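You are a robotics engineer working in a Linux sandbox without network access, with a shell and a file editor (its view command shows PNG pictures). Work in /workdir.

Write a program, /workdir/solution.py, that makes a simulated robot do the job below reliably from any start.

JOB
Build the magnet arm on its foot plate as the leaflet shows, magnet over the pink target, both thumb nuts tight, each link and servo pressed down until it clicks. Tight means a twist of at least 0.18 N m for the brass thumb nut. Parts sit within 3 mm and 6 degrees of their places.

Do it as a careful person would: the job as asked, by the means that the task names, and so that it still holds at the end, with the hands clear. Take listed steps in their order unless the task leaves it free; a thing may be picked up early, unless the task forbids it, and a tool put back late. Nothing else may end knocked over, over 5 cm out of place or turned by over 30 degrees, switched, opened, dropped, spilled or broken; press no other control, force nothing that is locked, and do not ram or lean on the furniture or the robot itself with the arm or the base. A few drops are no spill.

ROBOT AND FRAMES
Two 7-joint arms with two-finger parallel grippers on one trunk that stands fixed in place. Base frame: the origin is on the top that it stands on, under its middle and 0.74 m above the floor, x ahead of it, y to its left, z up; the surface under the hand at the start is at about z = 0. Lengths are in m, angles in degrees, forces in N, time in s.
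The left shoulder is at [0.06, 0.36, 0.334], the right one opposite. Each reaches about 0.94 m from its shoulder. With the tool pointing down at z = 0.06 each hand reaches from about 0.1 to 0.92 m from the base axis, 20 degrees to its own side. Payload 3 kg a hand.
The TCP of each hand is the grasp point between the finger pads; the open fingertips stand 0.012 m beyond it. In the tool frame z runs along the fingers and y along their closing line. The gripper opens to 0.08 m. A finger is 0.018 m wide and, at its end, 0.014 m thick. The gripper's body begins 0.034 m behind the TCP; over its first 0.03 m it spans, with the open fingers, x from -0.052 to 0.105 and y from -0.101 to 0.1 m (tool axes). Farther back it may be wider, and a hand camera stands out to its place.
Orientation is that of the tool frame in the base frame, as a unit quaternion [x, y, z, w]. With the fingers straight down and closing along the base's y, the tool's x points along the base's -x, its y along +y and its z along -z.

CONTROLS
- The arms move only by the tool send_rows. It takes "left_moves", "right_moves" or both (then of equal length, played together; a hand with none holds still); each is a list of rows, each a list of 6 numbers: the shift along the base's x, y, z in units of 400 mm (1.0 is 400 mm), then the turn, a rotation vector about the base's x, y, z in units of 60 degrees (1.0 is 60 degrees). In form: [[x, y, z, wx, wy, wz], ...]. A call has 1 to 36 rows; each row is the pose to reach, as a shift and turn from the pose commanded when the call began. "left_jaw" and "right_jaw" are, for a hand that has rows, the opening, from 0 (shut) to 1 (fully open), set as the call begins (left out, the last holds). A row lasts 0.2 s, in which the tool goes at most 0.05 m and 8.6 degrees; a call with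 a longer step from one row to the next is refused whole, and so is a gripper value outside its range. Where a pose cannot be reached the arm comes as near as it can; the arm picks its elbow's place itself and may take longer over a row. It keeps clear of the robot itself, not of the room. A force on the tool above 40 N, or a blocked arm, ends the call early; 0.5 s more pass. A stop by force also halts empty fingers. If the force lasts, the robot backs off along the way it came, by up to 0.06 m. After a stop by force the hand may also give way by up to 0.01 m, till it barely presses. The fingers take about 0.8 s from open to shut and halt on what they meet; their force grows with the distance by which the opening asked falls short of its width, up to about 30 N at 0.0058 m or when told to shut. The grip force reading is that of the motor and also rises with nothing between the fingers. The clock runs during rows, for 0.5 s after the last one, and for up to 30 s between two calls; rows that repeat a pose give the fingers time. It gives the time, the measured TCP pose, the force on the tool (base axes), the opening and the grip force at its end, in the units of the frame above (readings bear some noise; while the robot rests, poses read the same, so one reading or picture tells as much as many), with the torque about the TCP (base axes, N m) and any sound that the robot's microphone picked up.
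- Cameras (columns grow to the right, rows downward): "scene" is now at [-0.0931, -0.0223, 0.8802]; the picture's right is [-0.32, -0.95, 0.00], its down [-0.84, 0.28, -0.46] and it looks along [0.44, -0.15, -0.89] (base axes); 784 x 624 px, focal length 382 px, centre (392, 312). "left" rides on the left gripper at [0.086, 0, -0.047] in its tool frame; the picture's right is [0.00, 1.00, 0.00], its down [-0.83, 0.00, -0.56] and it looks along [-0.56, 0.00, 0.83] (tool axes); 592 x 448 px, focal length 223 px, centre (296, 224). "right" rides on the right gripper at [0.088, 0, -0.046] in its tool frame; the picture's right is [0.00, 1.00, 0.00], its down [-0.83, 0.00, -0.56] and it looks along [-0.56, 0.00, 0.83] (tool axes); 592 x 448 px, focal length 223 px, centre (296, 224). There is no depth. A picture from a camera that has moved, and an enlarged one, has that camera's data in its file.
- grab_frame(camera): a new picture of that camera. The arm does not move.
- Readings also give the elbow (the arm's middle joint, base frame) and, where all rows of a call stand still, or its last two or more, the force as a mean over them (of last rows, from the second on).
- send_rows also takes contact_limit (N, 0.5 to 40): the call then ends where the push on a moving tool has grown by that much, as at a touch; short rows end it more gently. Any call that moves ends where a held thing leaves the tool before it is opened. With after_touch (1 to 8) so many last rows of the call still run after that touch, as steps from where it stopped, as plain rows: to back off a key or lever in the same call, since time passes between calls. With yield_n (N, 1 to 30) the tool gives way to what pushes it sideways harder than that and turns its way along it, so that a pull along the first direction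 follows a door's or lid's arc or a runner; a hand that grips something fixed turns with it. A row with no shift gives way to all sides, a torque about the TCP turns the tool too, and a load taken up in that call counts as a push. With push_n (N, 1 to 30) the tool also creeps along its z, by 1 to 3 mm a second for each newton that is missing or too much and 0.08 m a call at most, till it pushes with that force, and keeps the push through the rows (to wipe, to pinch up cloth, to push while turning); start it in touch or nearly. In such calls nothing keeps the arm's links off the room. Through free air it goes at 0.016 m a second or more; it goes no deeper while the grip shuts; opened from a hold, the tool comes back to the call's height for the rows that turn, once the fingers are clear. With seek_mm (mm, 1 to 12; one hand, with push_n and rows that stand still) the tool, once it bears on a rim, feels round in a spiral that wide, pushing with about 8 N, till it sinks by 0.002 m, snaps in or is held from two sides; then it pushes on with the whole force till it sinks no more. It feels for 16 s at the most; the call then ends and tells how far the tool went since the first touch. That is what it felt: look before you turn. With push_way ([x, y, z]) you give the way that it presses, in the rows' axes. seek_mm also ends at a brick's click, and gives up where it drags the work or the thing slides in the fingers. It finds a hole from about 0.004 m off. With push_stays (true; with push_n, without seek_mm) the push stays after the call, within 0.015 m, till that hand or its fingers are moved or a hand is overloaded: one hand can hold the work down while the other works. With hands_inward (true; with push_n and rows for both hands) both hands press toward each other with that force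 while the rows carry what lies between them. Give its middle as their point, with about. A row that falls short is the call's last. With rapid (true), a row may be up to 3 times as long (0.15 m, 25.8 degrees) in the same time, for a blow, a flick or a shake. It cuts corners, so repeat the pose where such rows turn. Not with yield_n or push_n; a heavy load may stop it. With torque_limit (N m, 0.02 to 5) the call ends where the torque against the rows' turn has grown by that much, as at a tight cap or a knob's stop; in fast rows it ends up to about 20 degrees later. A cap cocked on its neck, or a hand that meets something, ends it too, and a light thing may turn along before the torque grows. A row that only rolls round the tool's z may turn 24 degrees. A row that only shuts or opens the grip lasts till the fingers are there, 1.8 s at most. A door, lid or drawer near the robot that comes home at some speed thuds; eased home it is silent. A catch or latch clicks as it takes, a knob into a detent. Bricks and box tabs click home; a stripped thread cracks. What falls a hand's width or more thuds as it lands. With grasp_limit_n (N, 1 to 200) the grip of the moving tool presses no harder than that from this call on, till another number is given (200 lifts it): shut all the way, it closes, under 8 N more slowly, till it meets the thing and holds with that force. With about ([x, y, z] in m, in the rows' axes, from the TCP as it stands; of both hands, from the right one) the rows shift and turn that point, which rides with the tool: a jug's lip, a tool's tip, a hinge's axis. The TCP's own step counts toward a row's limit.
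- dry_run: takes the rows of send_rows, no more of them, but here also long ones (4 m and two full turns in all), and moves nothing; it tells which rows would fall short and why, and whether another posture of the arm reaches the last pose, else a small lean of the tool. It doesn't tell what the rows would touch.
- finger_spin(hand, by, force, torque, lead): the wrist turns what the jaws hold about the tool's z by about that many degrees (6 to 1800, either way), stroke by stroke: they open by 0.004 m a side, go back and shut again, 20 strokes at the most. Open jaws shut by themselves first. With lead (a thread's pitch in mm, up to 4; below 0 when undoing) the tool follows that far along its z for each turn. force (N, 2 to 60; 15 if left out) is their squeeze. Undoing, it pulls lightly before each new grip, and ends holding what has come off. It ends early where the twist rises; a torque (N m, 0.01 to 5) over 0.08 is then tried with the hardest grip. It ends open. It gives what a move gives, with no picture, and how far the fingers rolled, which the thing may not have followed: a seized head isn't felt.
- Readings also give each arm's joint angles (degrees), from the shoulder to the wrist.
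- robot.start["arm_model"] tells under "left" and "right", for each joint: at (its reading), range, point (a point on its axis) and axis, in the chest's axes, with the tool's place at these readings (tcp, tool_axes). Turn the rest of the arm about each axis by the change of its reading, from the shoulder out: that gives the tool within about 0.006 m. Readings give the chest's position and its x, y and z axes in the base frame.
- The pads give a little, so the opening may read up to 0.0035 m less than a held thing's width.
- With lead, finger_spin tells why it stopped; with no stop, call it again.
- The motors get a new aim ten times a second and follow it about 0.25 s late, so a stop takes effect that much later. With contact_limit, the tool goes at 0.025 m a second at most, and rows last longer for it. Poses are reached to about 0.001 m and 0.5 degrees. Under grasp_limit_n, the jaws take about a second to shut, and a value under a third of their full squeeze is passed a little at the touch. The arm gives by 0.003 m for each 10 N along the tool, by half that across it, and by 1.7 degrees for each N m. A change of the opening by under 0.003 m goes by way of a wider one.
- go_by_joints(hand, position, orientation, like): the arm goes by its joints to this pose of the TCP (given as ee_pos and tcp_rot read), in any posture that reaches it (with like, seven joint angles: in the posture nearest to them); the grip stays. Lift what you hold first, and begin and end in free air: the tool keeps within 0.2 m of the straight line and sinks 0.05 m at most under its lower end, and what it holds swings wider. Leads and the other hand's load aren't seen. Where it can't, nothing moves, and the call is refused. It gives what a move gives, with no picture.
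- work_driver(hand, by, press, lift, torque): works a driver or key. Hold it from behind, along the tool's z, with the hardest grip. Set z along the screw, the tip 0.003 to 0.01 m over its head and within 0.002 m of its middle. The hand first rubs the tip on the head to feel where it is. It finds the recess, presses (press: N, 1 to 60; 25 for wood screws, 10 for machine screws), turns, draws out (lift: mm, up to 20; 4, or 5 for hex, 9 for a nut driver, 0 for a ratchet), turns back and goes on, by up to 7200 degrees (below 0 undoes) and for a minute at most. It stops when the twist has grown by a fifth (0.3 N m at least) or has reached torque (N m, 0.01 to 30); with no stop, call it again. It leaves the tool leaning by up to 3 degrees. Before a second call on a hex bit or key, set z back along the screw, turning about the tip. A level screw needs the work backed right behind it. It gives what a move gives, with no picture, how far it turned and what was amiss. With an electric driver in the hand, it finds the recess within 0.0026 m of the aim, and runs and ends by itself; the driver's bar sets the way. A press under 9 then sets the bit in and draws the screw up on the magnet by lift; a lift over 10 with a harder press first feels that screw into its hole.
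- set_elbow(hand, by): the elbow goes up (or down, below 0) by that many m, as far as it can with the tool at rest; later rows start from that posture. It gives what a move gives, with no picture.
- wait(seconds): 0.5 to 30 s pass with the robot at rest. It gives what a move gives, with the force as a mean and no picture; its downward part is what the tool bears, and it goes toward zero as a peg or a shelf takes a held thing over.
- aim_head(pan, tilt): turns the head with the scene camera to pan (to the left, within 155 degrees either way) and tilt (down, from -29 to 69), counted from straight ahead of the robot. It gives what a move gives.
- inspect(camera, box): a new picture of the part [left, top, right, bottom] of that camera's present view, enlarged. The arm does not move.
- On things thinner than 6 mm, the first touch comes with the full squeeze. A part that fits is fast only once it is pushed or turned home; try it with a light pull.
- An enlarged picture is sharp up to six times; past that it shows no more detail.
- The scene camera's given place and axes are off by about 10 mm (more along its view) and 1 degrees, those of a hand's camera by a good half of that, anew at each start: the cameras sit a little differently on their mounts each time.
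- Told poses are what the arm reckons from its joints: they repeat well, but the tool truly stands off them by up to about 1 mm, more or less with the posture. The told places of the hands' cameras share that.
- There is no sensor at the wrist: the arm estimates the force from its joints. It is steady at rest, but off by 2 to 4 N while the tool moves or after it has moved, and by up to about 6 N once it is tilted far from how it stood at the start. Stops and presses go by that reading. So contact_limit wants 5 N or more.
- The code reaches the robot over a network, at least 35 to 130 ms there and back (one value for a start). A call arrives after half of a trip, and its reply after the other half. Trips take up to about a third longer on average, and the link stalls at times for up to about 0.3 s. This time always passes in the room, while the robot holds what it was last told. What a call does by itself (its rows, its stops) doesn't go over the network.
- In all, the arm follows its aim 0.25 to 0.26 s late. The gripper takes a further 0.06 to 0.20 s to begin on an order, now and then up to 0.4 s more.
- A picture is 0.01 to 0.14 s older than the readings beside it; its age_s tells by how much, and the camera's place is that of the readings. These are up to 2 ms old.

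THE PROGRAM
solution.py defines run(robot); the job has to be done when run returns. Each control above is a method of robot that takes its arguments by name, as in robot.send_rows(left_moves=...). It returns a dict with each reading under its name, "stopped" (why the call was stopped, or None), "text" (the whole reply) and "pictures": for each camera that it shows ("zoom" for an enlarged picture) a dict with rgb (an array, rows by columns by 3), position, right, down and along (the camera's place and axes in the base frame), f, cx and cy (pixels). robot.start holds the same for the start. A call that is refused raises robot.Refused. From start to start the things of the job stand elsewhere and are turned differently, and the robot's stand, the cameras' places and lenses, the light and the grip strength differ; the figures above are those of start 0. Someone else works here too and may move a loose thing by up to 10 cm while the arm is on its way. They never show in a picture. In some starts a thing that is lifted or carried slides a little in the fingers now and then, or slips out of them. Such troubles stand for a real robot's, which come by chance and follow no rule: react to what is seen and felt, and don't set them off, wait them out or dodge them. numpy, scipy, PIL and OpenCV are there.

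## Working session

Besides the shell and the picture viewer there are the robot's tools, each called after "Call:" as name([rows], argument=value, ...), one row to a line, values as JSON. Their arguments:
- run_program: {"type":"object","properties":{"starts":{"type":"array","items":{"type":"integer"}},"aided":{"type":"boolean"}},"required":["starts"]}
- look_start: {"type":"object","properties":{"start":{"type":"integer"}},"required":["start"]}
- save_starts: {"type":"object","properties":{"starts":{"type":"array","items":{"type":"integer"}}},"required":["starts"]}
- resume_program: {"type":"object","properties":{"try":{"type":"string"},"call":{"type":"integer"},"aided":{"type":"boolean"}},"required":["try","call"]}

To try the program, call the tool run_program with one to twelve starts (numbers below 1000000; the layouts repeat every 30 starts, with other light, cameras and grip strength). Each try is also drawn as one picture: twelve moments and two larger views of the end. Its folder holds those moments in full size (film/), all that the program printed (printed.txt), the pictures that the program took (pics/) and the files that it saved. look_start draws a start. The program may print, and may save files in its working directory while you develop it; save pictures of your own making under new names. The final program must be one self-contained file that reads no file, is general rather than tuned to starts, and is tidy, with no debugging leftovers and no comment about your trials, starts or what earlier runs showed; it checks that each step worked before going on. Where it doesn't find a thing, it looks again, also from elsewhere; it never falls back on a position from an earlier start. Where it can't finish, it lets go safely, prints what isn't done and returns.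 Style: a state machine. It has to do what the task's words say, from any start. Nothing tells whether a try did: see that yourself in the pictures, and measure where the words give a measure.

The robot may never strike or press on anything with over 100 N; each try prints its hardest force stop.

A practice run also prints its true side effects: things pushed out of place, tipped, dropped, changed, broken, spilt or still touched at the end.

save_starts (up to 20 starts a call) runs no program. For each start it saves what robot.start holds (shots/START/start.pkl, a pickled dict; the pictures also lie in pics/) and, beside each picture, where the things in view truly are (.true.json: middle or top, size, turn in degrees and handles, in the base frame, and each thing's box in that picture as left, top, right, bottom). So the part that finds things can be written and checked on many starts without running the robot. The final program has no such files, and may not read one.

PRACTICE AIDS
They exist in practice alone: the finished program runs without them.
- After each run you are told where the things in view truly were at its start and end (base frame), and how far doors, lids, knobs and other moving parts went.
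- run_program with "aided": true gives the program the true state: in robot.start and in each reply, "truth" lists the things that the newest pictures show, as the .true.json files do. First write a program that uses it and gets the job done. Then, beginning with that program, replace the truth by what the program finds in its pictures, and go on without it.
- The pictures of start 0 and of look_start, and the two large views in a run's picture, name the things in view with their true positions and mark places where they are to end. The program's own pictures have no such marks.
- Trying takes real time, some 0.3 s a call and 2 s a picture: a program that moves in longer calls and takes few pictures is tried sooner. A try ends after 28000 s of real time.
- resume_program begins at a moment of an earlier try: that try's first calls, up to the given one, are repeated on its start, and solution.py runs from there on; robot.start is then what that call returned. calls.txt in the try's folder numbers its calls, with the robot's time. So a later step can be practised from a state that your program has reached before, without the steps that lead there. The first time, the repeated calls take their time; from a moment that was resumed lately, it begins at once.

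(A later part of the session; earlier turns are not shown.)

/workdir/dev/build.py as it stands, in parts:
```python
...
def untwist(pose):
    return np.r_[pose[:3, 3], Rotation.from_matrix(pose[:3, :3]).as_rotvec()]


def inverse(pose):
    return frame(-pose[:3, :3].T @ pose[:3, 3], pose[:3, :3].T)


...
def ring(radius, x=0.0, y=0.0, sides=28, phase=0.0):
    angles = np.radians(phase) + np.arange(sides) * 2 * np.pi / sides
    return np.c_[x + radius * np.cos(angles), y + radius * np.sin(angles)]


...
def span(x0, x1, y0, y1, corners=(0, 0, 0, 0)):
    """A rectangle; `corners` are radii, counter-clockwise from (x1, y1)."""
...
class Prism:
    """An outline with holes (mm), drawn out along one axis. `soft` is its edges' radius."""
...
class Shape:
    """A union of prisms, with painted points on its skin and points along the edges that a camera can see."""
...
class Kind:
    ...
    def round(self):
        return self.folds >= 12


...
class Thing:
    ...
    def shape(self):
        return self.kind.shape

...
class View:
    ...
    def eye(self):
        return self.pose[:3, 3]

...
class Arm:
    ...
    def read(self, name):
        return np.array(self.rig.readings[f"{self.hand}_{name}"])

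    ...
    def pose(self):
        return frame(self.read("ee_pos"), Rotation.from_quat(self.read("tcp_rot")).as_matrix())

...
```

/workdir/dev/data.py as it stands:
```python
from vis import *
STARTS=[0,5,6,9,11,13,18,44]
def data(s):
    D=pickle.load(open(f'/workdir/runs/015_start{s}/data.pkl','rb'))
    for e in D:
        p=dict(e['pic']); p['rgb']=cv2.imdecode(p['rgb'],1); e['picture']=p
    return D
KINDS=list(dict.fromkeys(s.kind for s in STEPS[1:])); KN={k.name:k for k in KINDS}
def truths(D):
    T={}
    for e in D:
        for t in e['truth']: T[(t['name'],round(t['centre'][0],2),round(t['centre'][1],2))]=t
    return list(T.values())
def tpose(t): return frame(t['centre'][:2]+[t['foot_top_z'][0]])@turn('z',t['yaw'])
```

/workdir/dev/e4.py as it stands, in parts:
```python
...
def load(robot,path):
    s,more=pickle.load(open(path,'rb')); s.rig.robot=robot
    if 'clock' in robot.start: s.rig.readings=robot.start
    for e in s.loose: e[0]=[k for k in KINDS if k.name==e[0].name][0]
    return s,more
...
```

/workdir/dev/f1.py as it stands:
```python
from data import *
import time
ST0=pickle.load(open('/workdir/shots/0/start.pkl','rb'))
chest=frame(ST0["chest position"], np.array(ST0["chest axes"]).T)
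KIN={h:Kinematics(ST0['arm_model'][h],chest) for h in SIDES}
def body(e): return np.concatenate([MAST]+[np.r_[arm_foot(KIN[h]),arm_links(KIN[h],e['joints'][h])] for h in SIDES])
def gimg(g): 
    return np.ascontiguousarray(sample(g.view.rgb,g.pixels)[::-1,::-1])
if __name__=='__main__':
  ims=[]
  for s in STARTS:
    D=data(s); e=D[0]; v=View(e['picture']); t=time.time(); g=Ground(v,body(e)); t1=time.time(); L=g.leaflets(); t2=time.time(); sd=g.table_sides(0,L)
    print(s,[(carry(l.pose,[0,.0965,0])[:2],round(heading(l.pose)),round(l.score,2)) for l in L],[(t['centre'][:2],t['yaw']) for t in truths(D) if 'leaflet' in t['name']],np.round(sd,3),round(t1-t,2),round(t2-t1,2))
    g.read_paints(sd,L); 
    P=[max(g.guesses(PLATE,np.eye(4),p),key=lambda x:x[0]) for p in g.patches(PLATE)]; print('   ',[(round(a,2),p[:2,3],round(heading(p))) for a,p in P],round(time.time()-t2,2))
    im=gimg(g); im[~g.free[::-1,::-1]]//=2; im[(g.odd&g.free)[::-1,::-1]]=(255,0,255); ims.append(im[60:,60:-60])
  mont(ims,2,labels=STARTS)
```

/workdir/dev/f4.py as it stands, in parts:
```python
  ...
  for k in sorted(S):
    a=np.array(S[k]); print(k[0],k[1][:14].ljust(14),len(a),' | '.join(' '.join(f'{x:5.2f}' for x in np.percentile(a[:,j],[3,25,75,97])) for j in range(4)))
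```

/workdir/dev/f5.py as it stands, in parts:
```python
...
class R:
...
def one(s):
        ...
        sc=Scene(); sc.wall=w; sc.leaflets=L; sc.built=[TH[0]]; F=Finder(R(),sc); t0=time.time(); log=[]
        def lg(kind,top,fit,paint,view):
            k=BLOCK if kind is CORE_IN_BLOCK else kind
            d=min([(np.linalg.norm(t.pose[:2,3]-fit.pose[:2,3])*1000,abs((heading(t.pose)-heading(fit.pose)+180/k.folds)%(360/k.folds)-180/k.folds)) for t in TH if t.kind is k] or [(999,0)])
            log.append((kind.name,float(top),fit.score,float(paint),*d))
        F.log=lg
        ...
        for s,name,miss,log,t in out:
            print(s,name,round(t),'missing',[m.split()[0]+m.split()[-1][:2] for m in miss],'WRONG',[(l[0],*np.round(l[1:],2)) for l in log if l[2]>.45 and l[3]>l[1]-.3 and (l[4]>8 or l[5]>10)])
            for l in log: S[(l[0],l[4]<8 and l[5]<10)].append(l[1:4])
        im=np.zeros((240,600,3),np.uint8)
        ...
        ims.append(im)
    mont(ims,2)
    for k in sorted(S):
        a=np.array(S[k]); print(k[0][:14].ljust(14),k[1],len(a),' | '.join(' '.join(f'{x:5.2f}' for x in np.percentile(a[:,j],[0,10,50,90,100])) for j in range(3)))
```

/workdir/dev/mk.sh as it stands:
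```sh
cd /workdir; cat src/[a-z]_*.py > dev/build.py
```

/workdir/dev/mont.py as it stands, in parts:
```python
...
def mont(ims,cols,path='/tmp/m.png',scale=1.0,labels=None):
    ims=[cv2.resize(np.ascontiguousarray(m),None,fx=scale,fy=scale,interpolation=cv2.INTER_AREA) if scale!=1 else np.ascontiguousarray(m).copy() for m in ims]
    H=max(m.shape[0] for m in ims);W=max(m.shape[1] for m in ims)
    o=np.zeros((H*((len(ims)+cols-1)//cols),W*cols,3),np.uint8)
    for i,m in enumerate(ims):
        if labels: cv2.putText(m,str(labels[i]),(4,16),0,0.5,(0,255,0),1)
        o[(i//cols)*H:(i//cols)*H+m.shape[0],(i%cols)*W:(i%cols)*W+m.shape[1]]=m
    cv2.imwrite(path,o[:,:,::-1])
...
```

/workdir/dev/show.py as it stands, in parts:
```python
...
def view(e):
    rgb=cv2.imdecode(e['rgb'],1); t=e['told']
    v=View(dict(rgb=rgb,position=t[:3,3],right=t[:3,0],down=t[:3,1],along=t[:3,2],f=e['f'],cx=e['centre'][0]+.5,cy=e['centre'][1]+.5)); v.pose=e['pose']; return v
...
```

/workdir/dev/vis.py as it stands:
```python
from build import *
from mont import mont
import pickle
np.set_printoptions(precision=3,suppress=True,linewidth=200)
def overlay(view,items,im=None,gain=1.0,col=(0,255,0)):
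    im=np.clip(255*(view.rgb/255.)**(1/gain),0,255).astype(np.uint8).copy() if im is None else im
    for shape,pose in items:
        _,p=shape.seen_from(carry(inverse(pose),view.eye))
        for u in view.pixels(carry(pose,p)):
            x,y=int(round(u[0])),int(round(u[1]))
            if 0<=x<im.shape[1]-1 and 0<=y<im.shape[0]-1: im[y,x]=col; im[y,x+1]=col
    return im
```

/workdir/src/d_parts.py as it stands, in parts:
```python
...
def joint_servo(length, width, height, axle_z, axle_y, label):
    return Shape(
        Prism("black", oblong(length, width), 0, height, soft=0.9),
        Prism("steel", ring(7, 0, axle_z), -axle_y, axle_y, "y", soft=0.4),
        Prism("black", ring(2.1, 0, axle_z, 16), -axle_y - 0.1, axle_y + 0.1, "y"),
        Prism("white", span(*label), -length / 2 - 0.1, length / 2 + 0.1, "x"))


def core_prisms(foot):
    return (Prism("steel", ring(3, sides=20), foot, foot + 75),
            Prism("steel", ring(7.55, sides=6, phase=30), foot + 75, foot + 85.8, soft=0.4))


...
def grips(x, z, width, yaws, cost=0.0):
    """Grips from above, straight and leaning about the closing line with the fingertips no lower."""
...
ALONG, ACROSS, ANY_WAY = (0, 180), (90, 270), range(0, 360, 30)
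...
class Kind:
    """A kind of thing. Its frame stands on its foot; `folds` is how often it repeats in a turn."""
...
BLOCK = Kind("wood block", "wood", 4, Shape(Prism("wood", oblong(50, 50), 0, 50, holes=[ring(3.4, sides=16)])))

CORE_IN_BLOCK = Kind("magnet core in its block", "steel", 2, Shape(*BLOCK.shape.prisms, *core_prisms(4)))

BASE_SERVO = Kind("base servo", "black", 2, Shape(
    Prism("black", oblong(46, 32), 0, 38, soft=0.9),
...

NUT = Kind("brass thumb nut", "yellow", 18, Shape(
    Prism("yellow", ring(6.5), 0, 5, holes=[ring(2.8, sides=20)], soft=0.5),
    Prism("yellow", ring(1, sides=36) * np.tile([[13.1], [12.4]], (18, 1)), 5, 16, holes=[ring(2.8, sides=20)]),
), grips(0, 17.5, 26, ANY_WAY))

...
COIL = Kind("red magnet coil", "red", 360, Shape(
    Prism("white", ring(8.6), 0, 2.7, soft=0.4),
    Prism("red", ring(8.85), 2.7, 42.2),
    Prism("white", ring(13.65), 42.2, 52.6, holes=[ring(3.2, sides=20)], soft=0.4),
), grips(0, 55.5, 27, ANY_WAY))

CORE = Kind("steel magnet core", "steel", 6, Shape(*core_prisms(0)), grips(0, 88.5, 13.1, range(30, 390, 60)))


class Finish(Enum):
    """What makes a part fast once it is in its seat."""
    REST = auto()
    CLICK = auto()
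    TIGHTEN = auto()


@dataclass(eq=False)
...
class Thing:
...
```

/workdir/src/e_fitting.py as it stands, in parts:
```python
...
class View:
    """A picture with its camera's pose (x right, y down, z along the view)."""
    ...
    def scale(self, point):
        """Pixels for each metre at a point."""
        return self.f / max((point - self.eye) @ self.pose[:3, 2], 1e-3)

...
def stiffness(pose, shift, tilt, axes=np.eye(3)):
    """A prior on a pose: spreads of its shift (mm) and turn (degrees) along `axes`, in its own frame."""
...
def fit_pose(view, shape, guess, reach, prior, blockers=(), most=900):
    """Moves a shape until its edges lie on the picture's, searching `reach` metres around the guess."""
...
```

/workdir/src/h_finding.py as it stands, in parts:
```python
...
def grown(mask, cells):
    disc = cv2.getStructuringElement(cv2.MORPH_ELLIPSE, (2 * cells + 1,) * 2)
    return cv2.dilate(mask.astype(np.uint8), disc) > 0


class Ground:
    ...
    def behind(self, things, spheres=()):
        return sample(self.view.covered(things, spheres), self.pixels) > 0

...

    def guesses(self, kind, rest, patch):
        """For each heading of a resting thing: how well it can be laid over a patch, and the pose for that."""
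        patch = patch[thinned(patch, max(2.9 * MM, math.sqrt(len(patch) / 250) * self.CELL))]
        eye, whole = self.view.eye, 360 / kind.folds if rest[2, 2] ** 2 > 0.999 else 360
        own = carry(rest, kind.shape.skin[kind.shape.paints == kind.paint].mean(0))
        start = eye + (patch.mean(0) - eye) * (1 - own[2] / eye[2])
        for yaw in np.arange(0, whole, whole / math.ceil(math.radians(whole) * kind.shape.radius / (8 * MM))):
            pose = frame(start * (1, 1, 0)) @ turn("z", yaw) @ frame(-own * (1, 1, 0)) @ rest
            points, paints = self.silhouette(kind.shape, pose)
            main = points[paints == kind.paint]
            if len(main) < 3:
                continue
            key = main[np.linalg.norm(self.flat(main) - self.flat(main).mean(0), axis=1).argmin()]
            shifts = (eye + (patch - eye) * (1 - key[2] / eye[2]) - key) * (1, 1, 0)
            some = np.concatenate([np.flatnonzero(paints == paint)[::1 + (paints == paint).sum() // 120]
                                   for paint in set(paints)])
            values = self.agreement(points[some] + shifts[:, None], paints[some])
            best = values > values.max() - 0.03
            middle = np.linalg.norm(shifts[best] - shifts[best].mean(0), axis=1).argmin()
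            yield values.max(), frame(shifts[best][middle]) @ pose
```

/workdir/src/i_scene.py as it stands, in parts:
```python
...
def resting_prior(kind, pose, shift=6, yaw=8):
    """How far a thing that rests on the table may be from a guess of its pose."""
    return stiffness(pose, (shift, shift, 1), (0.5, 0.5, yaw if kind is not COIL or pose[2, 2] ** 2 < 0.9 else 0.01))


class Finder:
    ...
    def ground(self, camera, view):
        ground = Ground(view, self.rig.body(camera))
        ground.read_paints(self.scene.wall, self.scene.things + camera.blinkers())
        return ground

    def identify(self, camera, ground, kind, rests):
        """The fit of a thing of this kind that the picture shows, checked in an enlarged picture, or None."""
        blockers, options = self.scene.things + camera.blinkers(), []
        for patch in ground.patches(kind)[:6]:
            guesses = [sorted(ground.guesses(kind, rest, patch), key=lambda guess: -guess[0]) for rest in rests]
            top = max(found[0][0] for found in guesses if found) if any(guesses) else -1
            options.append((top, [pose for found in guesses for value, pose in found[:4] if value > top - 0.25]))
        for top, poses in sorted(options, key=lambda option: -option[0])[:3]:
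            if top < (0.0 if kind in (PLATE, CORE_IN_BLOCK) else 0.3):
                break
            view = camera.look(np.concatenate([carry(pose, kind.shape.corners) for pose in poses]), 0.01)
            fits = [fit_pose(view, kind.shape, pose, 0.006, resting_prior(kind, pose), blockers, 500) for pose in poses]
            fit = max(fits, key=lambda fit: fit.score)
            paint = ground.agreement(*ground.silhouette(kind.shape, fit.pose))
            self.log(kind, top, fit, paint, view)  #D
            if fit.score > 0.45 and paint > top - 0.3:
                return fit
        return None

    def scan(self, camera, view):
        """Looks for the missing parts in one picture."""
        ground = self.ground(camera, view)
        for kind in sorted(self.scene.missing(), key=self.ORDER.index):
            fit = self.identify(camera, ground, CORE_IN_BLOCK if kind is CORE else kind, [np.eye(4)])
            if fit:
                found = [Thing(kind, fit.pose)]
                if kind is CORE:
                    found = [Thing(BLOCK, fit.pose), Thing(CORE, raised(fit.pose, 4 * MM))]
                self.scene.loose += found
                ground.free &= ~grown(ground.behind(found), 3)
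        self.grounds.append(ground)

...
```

```bash
cd /workdir/dev; export OMP_NUM_THREADS=1 OPENBLAS_NUM_THREADS=1; sh mk.sh; cat > g1.py <<'E'
from data import *
import glob
ROUND=Shape(Prism("yellow", ring(6.5), 0, 5, holes=[ring(2.8, sides=20)], soft=0.5),Prism("yellow", ring(12.75,sides=36), 5, 16, holes=[ring(2.8, sides=20)]))
def mkview(e):
    v=View.__new__(View); v.told=e['told']; v.pose=e['pose']; v.rgb=cv2.imdecode(e['rgb'],1); v.f=e['f']; v.centre=e['centre']; v.size=np.array(v.rgb.shape[1::-1]); v.smooth=cv2.GaussianBlur(v.rgb.astype(np.float32),(0,0),1.0); v.brightness=float(np.median(v.smooth[::4,::4])); return v
if __name__=='__main__':
  ims=[]
  for p in sorted(glob.glob('../runs/*/rec.pkl')):
    for e in pickle.load(open(p,'rb')):
        for n,P,sc in e['items']:
            if 'nut' in n:
                v=mkview(e); F=fit_pose(v,ROUND,P,.003,stiffness(P,(3,3,1),(1,1,.01))); print(p[8:11],e['tag'],round(sc,2),round(F.score,2),untwist(inverse(P)@F.pose)[:3]*1000,round(v.scale(P[:3,3])/1000,1)); ims.append(overlay(v,[(ROUND,F.pose)]))
  mont(ims[:6],3,scale=.7)
E
python g1.py
```

```text
Traceback (most recent call last):
  File "/workdir/dev/g1.py", line 10, in <module>
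    for n,P,sc in e['items']:
                  ~^^^^^^^^^
KeyError: 'items'
```

```bash
cd /workdir/dev; export OMP_NUM_THREADS=1 OPENBLAS_NUM_THREADS=1; sed -i "s/in e\['items'\]:/in e.get('items',[]):/" g1.py; python g1.py
```

```text
008 pick 0.36 0.43 [1.336 0.946 1.866] 7.0
008 align 0.31 0.42 [10.707  8.106  9.089] 4.5
008 check 0.1 0.07 [-0.405  0.038 -0.8  ] 7.9
009 pick 0.77 0.43 [1.03  0.597 1.643] 7.0
009 align 0.76 0.46 [ 0.02  -0.139 -0.046] 5.2
009 check 0.78 0.46 [1.624 0.438 1.785] 8.3
011 check 0.78 0.46 [1.669 0.437 1.819] 8.3
011 pick 0.77 0.44 [-0.692  0.354  1.306] 7.6
012 check 0.79 0.46 [1.722 0.461 1.875] 8.3
012 pick 0.77 0.43 [ 1.01  -0.528  1.712] 7.0
012 align 0.72 0.46 [-0.186  0.099 -0.134] 5.2
012 check 0.76 0.48 [ 1.318 -0.649  1.567] 8.4
```

View /tmp/m.png

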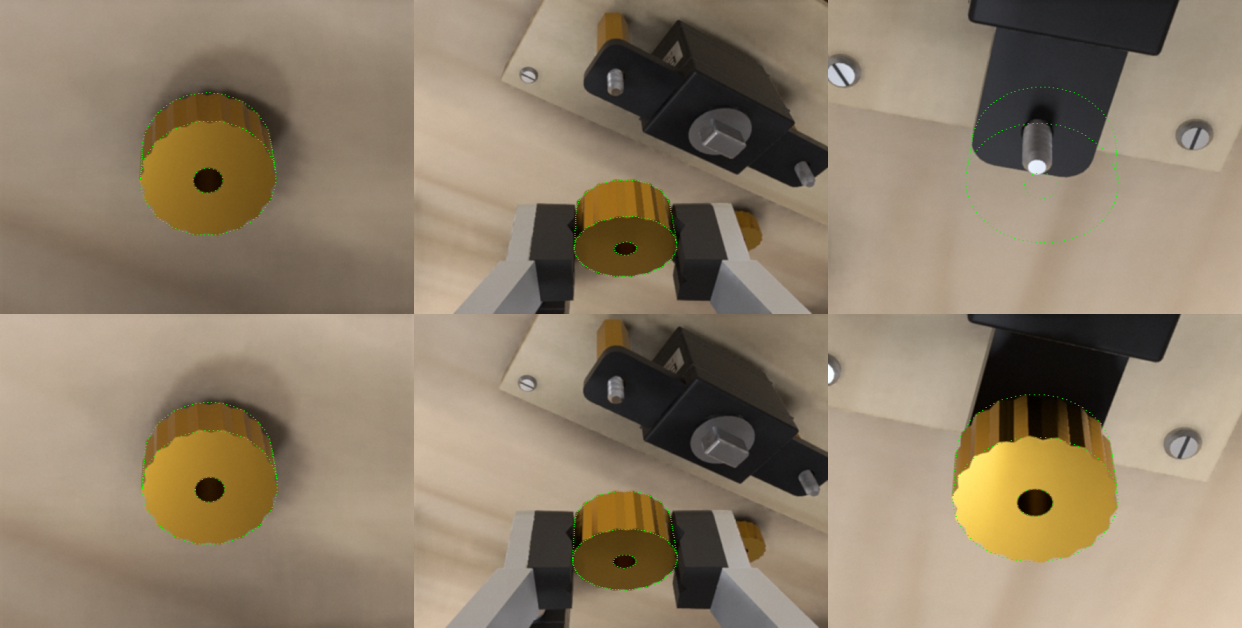

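```bash
cd /workdir; python - <<'E'
import re
p='src/d_parts.py'; s=open(p).read()
s=s.replace('''def core_prisms(foot):
    return (Prism("steel", ring(3, sides=20), foot, foot + 75),
            Prism("steel", ring(7.55, sides=6, phase=30), foot + 75, foot + 85.8, soft=0.4))
''','''def thumb_nut(rim):
    return Shape(Prism("yellow", ring(6.5), 0, 5, holes=[ring(2.8, sides=20)], soft=0.5),
                 Prism("yellow", rim, 5, 16, holes=[ring(2.8, sides=20)]))
''')
s=s.replace('''Prism("white", span(*label), -length / 2 - 0.1''','''Prism("steel", span(*label), -length / 2 - 0.1''')
s=s.replace('''CORE_IN_BLOCK = Kind("magnet core in its block", "steel", 2, Shape(*BLOCK.shape.prisms, *core_prisms(4)))

''','')
s=s.replace('''NUT = Kind("brass thumb nut", "yellow", 18, Shape(
    Prism("yellow", ring(6.5), 0, 5, holes=[ring(2.8, sides=20)], soft=0.5),
    Prism("yellow", ring(1, sides=36) * np.tile([[13.1], [12.4]], (18, 1)), 5, 16, holes=[ring(2.8, sides=20)]),
), grips(0, 17.5, 26, ANY_WAY))''','''NUT = Kind("brass thumb nut", "yellow", 18, thumb_nut(ring(1, sides=36) * np.tile([[13.1], [12.4]], (18, 1))),
           grips(0, 17.5, 26, ANY_WAY))''')
s=s.replace('''CORE = Kind("steel magnet core", "steel", 6, Shape(*core_prisms(0)), grips(0, 88.5, 13.1, range(30, 390, 60)))
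''','''CORE = Kind("steel magnet core", "steel", 6, Shape(
    Prism("steel", ring(3, sides=20), 0, 75),
    Prism("steel", ring(7.55, sides=6, phase=30), 75, 85.8, soft=0.4),
), grips(0, 88.5, 13.1, range(30, 390, 60)))

# From afar the nut's knurl is lost, and the core's shaft mirrors the wood so that only its head stands out.
PLAIN_NUT = Kind(NUT.name, "yellow", 360, thumb_nut(ring(12.8)))
CORE_IN_BLOCK = Kind(CORE.name, "white", 4, Shape(
    *BLOCK.shape.prisms, Prism("wood", ring(3, sides=20), 50, 79), Prism("white", ring(7.1), 79, 89.8)))
''')
open(p,'w').write(s)

p='src/h_finding.py'; s=open(p).read()
s=s.replace('''    def guesses(self, kind, rest, patch):''','''    def spill(self, thing):
        """How much of the free table just around a thing has the thing's own paint."""
        inside = self.behind([thing])
        around = grown(inside, 5) & ~grown(inside, 2) & self.free
        return (self.likeness[thing.kind.paint][around] > 0).sum() / max(around.sum(), 1)

    def guesses(self, kind, rest, patch):''')
open(p,'w').write(s)

p='src/i_scene.py'; s=open(p).read()
s=s.replace('''            options.append((top, [pose for found in guesses for value, pose in found[:4] if value > top - 0.25]))''',
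'''            options.append((top, [pose for found in guesses for value, pose in found[:14] if value > top - 0.25]))''')
s=s.replace('''            self.log(kind, top, fit, paint, view)  #D''','''            spill = ground.spill(Thing(kind, fit.pose))
            self.log(kind, top, fit, paint, view, spill)  #D''')
s=s.replace('''CORE_IN_BLOCK if kind is CORE else kind, [np.eye(4)])''','''{CORE: CORE_IN_BLOCK, NUT: PLAIN_NUT}.get(kind, kind), [np.eye(4)])''')
s=s.replace("(0.5, 0.5, yaw if kind is not COIL or pose[2, 2] ** 2 < 0.9 else 0.01)","(0.5, 0.5, yaw if kind.folds < 360 or pose[2, 2] ** 2 < 0.9 else 0.01)")
open(p,'w').write(s)
p='dev/f5.py'; s=open(p).read()
s=s.replace("def lg(kind,top,fit,paint,view):","def lg(kind,top,fit,paint,view,spill):").replace("k=BLOCK if kind is CORE_IN_BLOCK else kind","k=BLOCK if kind is CORE_IN_BLOCK else NUT if kind is PLAIN_NUT else kind")
s=s.replace("float(paint),*d))","float(paint),*d,float(spill),view.scale(fit.pose[:3,3])/1000))").replace("l[4]<8 and l[5]<10)].append(l[1:4])","l[4]<8 and l[5]<10.1)].append(l[1:4]+l[6:7])").replace("for j in range(3)))","for j in range(4)))").replace("l[5]>10)]","l[5]>10.1)]")
s=s.replace("    mont(ims,2)","    mont(ims,2); pickle.dump([o for o,_,_ in RES],open('/tmp/f5.pkl','wb'))")
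open(p,'w').write(s)
E
sh dev/mk.sh; cd dev; export OMP_NUM_THREADS=1 OPENBLAS_NUM_THREADS=1; time python f5.py | sed 's/np.float64//g' | cut -c1-330
```

```text
0 head 11 missing ['elbowse'] WRONG []
0 left 9 missing ['steelco'] WRONG []
0 right 9 missing [] WRONG []
0 wide 8 missing [] WRONG []
5 head 9 missing [] WRONG []
5 left 10 missing ['steelco'] WRONG []
5 right 8 missing ['redco'] WRONG []
5 wide 10 missing ['redco'] WRONG []
6 head 6 missing ['redli'] WRONG []
6 left 6 missing ['redli'] WRONG []
6 right 8 missing [] WRONG [('shoulder servo', (0.43), (0.51), (0.28), (16.68), (31.47), (0.0), (0.75))]
6 wide 6 missing [] WRONG [('grey turntable', (1.0), (0.45), (0.9), (214.76), (37.15), (0.85), (0.64))]
9 head 9 missing ['redli'] WRONG []
9 left 10 missing ['bluebr', 'steelco'] WRONG []
9 right 8 missing [] WRONG []
9 wide 10 missing ['basese', 'steelco'] WRONG [('red link', (0.9), (0.52), (0.78), (6.01), (45.64), (0.32), (0.44))]
11 head 11 missing [] WRONG []
11 left 9 missing ['steelco'] WRONG []
11 right 10 missing ['shoulderse'] WRONG []
11 wide 9 missing [] WRONG [('red link', (0.86), (0.55), (0.62), (3.95), (73.48), (0.21), (0.41))]
13 head 9 missing [] WRONG [('yellow link', (0.53), (0.83), (0.54), (0.46), (179.73), (0.0), (1.52))]
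13 left 9 missing ['steelco'] WRONG []
13 right 7 missing ['basese', 'greytu'] WRONG []
13 wide 8 missing [] WRONG []
18 head 11 missing [] WRONG []
18 left 7 missing ['redli'] WRONG []
18 right 9 missing ['basese', 'brassnu', 'shoulderse'] WRONG []
18 wide 10 missing ['basese'] WRONG [('red link', (0.78), (0.67), (0.71), (3.78), (84.03), (0.0), (0.39))]
44 head 8 missing [] WRONG []
44 left 11 missing ['redli'] WRONG [('red magnet coil', (0.35), (0.6), (0.26), (584.7), (0.0), (0.26), (0.67))]
44 right 8 missing ['shoulderse'] WRONG []
44 wide 7 missing [] WRONG [('red link', (0.94), (0.55), (0.72), (4.62), (66.61), (0.33), (0.39))]
base servo     False 12  0.38  0.42  0.51  0.63  0.70 |  0.16  0.19  0.24  0.27  0.31 | -0.10  0.02  0.27  0.40  0.41 |  0.00  0.00  0.11  0.26  0.28
base servo     True 31  0.43  0.73  0.86  0.92  0.94 |  0.41  0.50  0.60  0.70  0.76 |  0.34  0.64  0.84  0.90  0.92 |  0.00  0.00  0.01  0.05  0.09
blue magnet br False 15  0.33  0.47  0.77  0.85  0.88 |  0.26  0.28  0.33  0.35  0.40 |  0.26  0.31  0.62  0.80  0.89 |  0.06  0.09  0.14  0.24  0.27
blue magnet br True 31  0.35  0.47  0.64  0.73  0.80 |  0.46  0.58  0.75  0.81  0.82 |  0.27  0.37  0.64  0.76  0.78 |  0.00  0.00  0.00  0.00  0.00
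brass thumb nu False 2  0.79  0.79  0.79  0.79  0.79 |  0.18  0.18  0.18  0.18  0.18 |  0.58  0.58  0.58  0.58  0.58 |  0.20  0.20  0.20  0.20  0.20
brass thumb nu True 63  0.37  0.56  0.77  0.88  0.92 |  0.48  0.58  0.68  0.74  0.78 |  0.29  0.55  0.81  0.90  0.95 |  0.00  0.00  0.00  0.00  0.00
elbow servo    False 11  0.55  0.57  0.70  0.88  0.93 |  0.14  0.17  0.21  0.34  0.44 |  0.38  0.38  0.51  0.76  0.89 |  0.11  0.13  0.27  0.42  0.49
elbow servo    True 33  0.33  0.54  0.70  0.78  0.83 |  0.41  0.46  0.60  0.74  0.79 |  0.31  0.49  0.65  0.73  0.76 |  0.00  0.00  0.00  0.05  0.15
grey turntable False 11  0.66  0.73  1.00  1.00  1.00 |  0.00  0.00  0.18  0.45  0.45 |  0.43  0.55  0.90  1.00  1.00 |  0.26  0.30  0.79  0.97  1.00
grey turntable True 31  0.45  0.58  0.83  0.97  0.98 |  0.43  0.50  0.62  0.72  0.76 |  0.33  0.41  0.79  0.93  0.95 |  0.00  0.00  0.00  0.00  0.16
red link       False 4  0.78  0.80  0.88  0.93  0.94 |  0.52  0.53  0.55  0.63  0.67 |  0.62  0.65  0.72  0.76  0.78 |  0.00  0.06  0.26  0.32  0.33
red link       True 23  0.51  0.67  0.89  0.93  0.94 |  0.45  0.51  0.65  0.75  0.77 |  0.48  0.65  0.87  0.93  0.97 |  0.00  0.00  0.00  0.00  0.00
red magnet coi False 5  0.35  0.36  0.50  0.57  0.59 |  0.17  0.17  0.22  0.49  0.60 |  0.23  0.24  0.29  0.37  0.38 |  0.08  0.08  0.23  0.30  0.34
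red magnet coi True 29  0.36  0.43  0.56  0.66  0.71 |  0.57  0.60  0.70  0.75  0.77 |  0.33  0.39  0.56  0.69  0.73 |  0.00  0.00  0.00  0.00  0.00
shoulder servo False 11  0.32  0.35  0.45  0.68  0.72 |  0.25  0.25  0.35  0.43  0.51 | -0.05 -0.01  0.27  0.45  0.57 |  0.00  0.00  0.02  0.12  0.47
shoulder servo True 28  0.54  0.61  0.72  0.83  0.86 |  0.47  0.56  0.64  0.71  0.77 |  0.46  0.49  0.62  0.75  0.81 |  0.00  0.00  0.00  0.00  0.06
steel magnet c False 112  0.06  0.18  0.63  0.76  0.79 |  0.06  0.10  0.14  0.23  0.45 | -0.21  0.05  0.32  0.51  0.57 |  0.00  0.00  0.11  0.42  0.79
steel magnet c True 26  0.11  0.21  0.32  0.51  0.54 |  0.48  0.53  0.61  0.65  0.71 |  0.04  0.14  0.24  0.31  0.36 |  0.00  0.00  0.00  0.00  0.00
yellow link    False 1  0.53  0.53  0.53  0.53  0.53 |  0.83  0.83  0.83  0.83  0.83 |  0.54  0.54  0.54  0.54  0.54 |  0.00  0.00  0.00  0.00  0.00
yellow link    True 31  0.60  0.84  0.90  0.93  0.95 |  0.46  0.63  0.72  0.78  0.82 |  0.62  0.85  0.94  0.96  0.97 |  0.00  0.00  0.00  0.00  0.00
real	2m36.016s
user	4m49.060s
sys	0m2.333s
```

```bash
cd /workdir/dev; export OMP_NUM_THREADS=1 OPENBLAS_NUM_THREADS=1; python - <<'E'
from f1 import *
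for s in STARTS[:3]:
    D=data(s); print(s,D[0]['joints'], D[5]['joints'],D[12]['joints'])
for h in SIDES: print(KIN[h].low,KIN[h].high,KIN[h].zero); print(KIN[h].point)
for s in range(20):
    S=pickle.load(open(f'/workdir/shots/{s}/start.pkl','rb')); print(s,S['left_ee_pos'],S['right_ee_pos'],S['left_joint angles'],S['right_joint angles'])
E
cat f3.py | head -60; grep -n "finger_spin" -r ../runs/01[0-2]*/calls.txt | head; tail -3 ../runs/013_start3/calls.txt
```

```text
0 {'left': array([  0.3, -28.7,  -2.2, 104.2,  -1.1, 104.4,  -1.8]), 'right': array([  2.4, -28.4,   1.6, 103.9,   0.7, 104.6,   3.9])} {'left': array([  34.5,   -6.6,    8.6,  116. ,    0.9,   70.6, -112.3]), 'right': array([  2.4, -28.4,   1.6, 103.9,   0.7, 104.5,   3.9])} {'left': array([ -0.1, -28.5,  -2.1, 104. ,  -0.8, 104.5,  -2.2]), 'right': array([   4.9,  -32.1,   -1.5,  139.8,   -0.9,   72.5, -151. ])}
5 {'left': array([  0.3, -28.6,  -2.1, 104. ,  -1.2, 104.6,  -2.1]), 'right': array([  2.3, -28.5,   1.5, 104. ,   0.9, 104.5,   3.8])} {'left': array([  35.6,  -15.2,    0.9,  125.1,    0.2,   70.3, -118.4]), 'right': array([  2.3, -28.5,   1.5, 104. ,   0.9, 104.5,   3.8])} {'left': array([  0. , -28.7,  -2. , 104.2,  -0.9, 104.3,  -1.9]), 'right': array([  13.2,  -29.8,    1. ,  138.1,    0.5,   71.8, -141.1])}
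6 {'left': array([  0.3, -28.7,  -2.3, 104.2,  -1.1, 104.4,  -1.8]), 'right': array([  2.7, -28.5,   1.3, 104. ,   0.6, 104.5,   4. ])} {'left': array([  28.7,  -23.7,   -1.5,  133.2,   -0.6,   70.2, -127.6]), 'right': array([  2.7, -28.5,   1.3, 104. ,   0.6, 104.5,   3.9])} {'left': array([  0.2, -28.5,  -2.1, 103.8,  -1.1, 104.8,  -2. ]), 'right': array([  18. ,  -24.3,    7. ,  133.4,    3. ,   71.1, -131.6])}
[-164.  -99. -164.    6. -164.  -33. -209.] [164.  99. 164. 174. 164. 179. 119.] [35.9  13.08  3.63 98.24 -0.97 68.65 39.79]
[[ 0.06   0.36   0.334]
 [ 0.06   0.36   0.334]
 [ 0.118  0.318  0.642]
 [ 0.18   0.267  0.623]
 [ 0.479  0.02   0.561]
 [ 0.479  0.02   0.561]
 [ 0.546 -0.036  0.454]]
[-164.  -99. -164.    6. -164.  -33. -209.] [164.  99. 164. 174. 164. 179. 119.] [-25.23 -34.61   0.1  149.52   0.03  65.13 -25.19]
[[ 0.06  -0.36   0.334]
 [ 0.06  -0.36   0.334]
 [-0.102 -0.283  0.594]
 [-0.041 -0.312  0.641]
 [ 0.306 -0.475  0.554]
 [ 0.306 -0.475  0.554]
 [ 0.386 -0.512  0.447]]
0 [0.5466, -0.0364, 0.3536] [0.3855, -0.5125, 0.3469] [35.9, 13.1, 3.6, 98.2, -1.0, 68.7, 39.8] [-25.2, -34.6, 0.1, 149.5, 0.0, 65.1, -25.2]
1 [0.5555, 0.184, 0.3368] [0.477, -0.3623, 0.3354] [14.0, -3.8, 5.5, 122.3, 0.4, 61.5, 19.3] [-1.7, -22.8, 1.3, 141.9, 0.4, 60.9, -0.8]
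2 [0.6168, 0.1292, 0.354] [0.4293, -0.3844, 0.3525] [18.2, 8.8, 4.6, 104.0, -0.8, 67.4, 23.0] [-3.4, -32.7, -0.3, 147.4, -0.2, 65.4, -3.6]
3 [0.6705, 0.0448, 0.2659] [0.4984, -0.3401, 0.3543] [24.3, 27.8, 3.7, 89.5, -1.9, 62.7, 28.5] [2.5, -19.9, 0.1, 136.4, 0.0, 63.4, 2.6]
4 [0.6564, 0.0208, 0.3158] [0.4211, -0.4945, 0.3603] [22.9, 25.7, 8.4, 85.6, -3.9, 69.0, 31.9] [-20.8, -30.0, 0.3, 144.1, 0.2, 65.9, -20.6]
5 [0.5548, 0.0735, 0.3358] [0.4834, -0.502, 0.3689] [25.9, 4.0, 4.3, 113.0, -0.3, 63.0, 30.3] [-17.5, -19.0, -1.1, 133.5, -0.2, 65.6, -18.3]
6 [0.485, 0.0082, 0.293] [0.4777, -0.489, 0.3691] [35.8, 3.0, 3.9, 120.8, -0.2, 56.2, 39.8] [-16.2, -20.8, -0.9, 135.1, -0.4, 65.7, -16.9]
7 [0.5432, 0.0121, 0.2756] [0.4751, -0.3762, 0.268] [32.4, 11.3, 3.5, 112.5, -0.8, 56.2, 36.3] [-3.5, -18.0, 1.3, 148.2, 0.5, 49.8, -2.7]
8 [0.533, 0.0857, 0.3238] [0.4258, -0.356, 0.3543] [24.1, 0.3, 6.0, 119.4, 0.0, 60.2, 30.1] [2.4, -33.8, -1.6, 147.8, -1.0, 65.8, 1.5]
9 [0.4851, -0.0103, 0.3177] [0.3683, -0.5624, 0.2709] [36.2, 3.5, 4.9, 116.4, -0.4, 60.2, 41.3] [-36.3, -27.2, 3.1, 155.8, 1.8, 51.4, -34.8]
10 [0.5153, 0.0297, 0.3068] [0.4611, -0.4732, 0.3024] [32.2, 3.9, 3.9, 117.5, -0.4, 58.5, 36.2] [-15.7, -20.7, -0.1, 145.2, -0.1, 55.5, -15.6]
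11 [0.5891, -0.0444, 0.2673] [0.3523, -0.4445, 0.3182] [26.2, 24.3, 13.0, 95.5, -6.1, 60.9, 41.1] [-2.3, -46.3, -13.0, 160.4, -10.3, 65.5, -7.1]
12 [0.5988, 0.0039, 0.3386] [0.3777, -0.4136, 0.3265] [29.6, 17.0, 4.4, 95.0, -1.4, 68.1, 34.3] [-10.2, -41.6, 0.6, 157.2, 0.5, 64.4, -10.0]
13 [0.559, 0.2875, 0.3154] [0.5721, -0.0921, 0.3348] [5.0, -6.3, 3.2, 128.5, 0.4, 57.9, 7.9] [22.8, 5.1, 4.9, 111.8, -0.5, 63.2, 27.9]
14 [0.558, 0.0409, 0.3589] [0.4095, -0.4138, 0.3655] [25.5, 6.5, 7.5, 106.4, -0.9, 67.1, 33.3] [-8.5, -36.5, -0.3, 148.1, -0.2, 68.4, -8.6]
15 [0.6008, 0.1056, 0.3607] [0.4749, -0.3994, 0.2908] [21.5, 7.6, 3.9, 104.6, -0.5, 67.9, 25.4] [-6.6, -19.8, 1.1, 146.2, 0.5, 53.5, -5.8]
16 [0.503, 0.1514, 0.2958] [0.6443, -0.2523, 0.3106] [-13.2, -9.4, 37.5, 132.8, 7.0, 54.9, 19.9] [4.7, 9.0, 6.0, 110.4, -1.2, 60.6, 11.2]
17 [0.634, 0.0965, 0.2842] [0.529, -0.4512, 0.3077] [19.9, 16.8, 5.3, 103.4, -1.8, 59.8, 25.9] [-11.7, -10.3, 0.7, 134.1, 0.1, 56.2, -11.2]
18 [0.575, 0.1331, 0.2845] [0.5524, -0.4068, 0.3151] [19.2, 5.4, 4.7, 119.1, -0.5, 55.6, 24.2] [-6.2, -8.0, 0.7, 130.4, 0.1, 57.5, -5.6]
19 [0.598, 0.128, 0.3191] [0.5341, -0.2898, 0.3556] [18.8, 7.2, 4.7, 111.4, -0.7, 61.5, 23.7] [4.3, -12.7, 3.9, 129.2, 1.0, 63.5, 7.6]
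from f1 import *
import collections
from multiprocessing import Pool
def one(s):
    D=data(s); e=D[0]; g=Ground(View(e['picture']),body(e)); L=g.leaflets(); w=g.right_edge(L); T=truths(D)
    # plate per camera
    best={}
    for i in (2,3,7,8,13,15):
        e=D[i]; v=View(e['picture']); g=Ground(v,body(e)); g.read_paints(w,L)
        for p in g.patches(PLATE)[:3]:
            for a,P in sorted(g.guesses(PLATE,np.eye(4),p),key=lambda x:-x[0])[:2]:
                F=fit_pose(v,PLATE.shape,P,.008,stiffness(P,(10,10,10),(1,1,4)))
                if F.score>best.get(e['cam'],(.5,))[0]: best[e['cam']]=(F.score,F.pose,v.told)
    # correct each camera using the truth of the parts
    out={}
    for cam,idx in (('scene',(1,2,3,4)),('left',(6,7,8)),('right',(13,14,15))):
        C=np.eye(4)
        if cam in best:
            ly=[t for t in T if t['name']=='magnet arm leaflet'][0]
            ref=np.median([b[1][:3,3] for b in best.values()],0)*(1,1,0); told=best[cam][2]
            C=inverse(told)@frame(ref-best[cam][1][:3,3])@told
        for it in range(2):
            obs=[]
            for i in idx:
                v=View(D[i]['picture'],C)
                for t in T:
                    if t['name'] in KN and KN[t['name']] not in (CORE,) and v.shows(v.pixels(carry(tpose(t),KN[t['name']].shape.corners))).all():
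                        k=KN[t['name']]; P=tpose(t); F=fit_pose(v,k.shape,P,.012 if it==0 else .004,stiffness(P,(10,10,2),(.3,.3,1)))
                        if F.score>.5: obs.append((carry(P,k.shape.middle),carry(inverse(v.pose)@F.pose,k.shape.middle)))
            told=v.told
            def res(x):
                Q=inverse(told@twist(x)); return np.r_[np.concatenate([(lambda a:(a[:2]/a[2]-b[:2]/b[2]))(carry(Q,p)) for p,b in obs])/.001,x/[.01,.01,.015,.02,.02,.02]]
            if obs: o=least_squares(res,np.zeros(6),loss='soft_l1',x_scale=.001); C=twist(o.x)
        out[cam]=C; print(s,cam,len(obs),round(o.cost,1),o.x[:3]*1000,np.degrees(o.x[3:]))
    v=View(D[2]['picture'],out['scene']); P=out and (best['scene'][2]@out['scene']@inverse(best['scene'][2])@best['scene'][1])
    out['plate']=level(frame(P[:3,3]*(1,1,0),P[:3,:3])); print(s,'plate',P[:3,3],heading(P))
    return s,out
if __name__=='__main__':
    with Pool(2) as p: pickle.dump(dict(p.map(one,STARTS)),open('cams.pkl','wb'))
../runs/010_start3/calls.txt:74:74 151.7 s finger_spin
../runs/010_start3/calls.txt:76:76 204.3 s finger_spin
../runs/010_start3/calls.txt:78:78 256.4 s finger_spin
../runs/010_start3/calls.txt:80:80 321.8 s finger_spin
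../runs/010_start3/calls.txt:110:110 355.1 s finger_spin
../runs/010_start3/calls.txt:112:112 363.4 s finger_spin
../runs/010_start3/calls.txt:114:114 383.6 s finger_spin
../runs/010_start3/calls.txt:116:116 406.6 s finger_spin
../runs/011_start3/calls.txt:74:74 151.7 s finger_spin
../runs/011_start3/calls.txt:76:76 204.3 s finger_spin
316 785.3 s send_rows
317 787.4 s go_by_joints
318 787.5 s grab_frame
```

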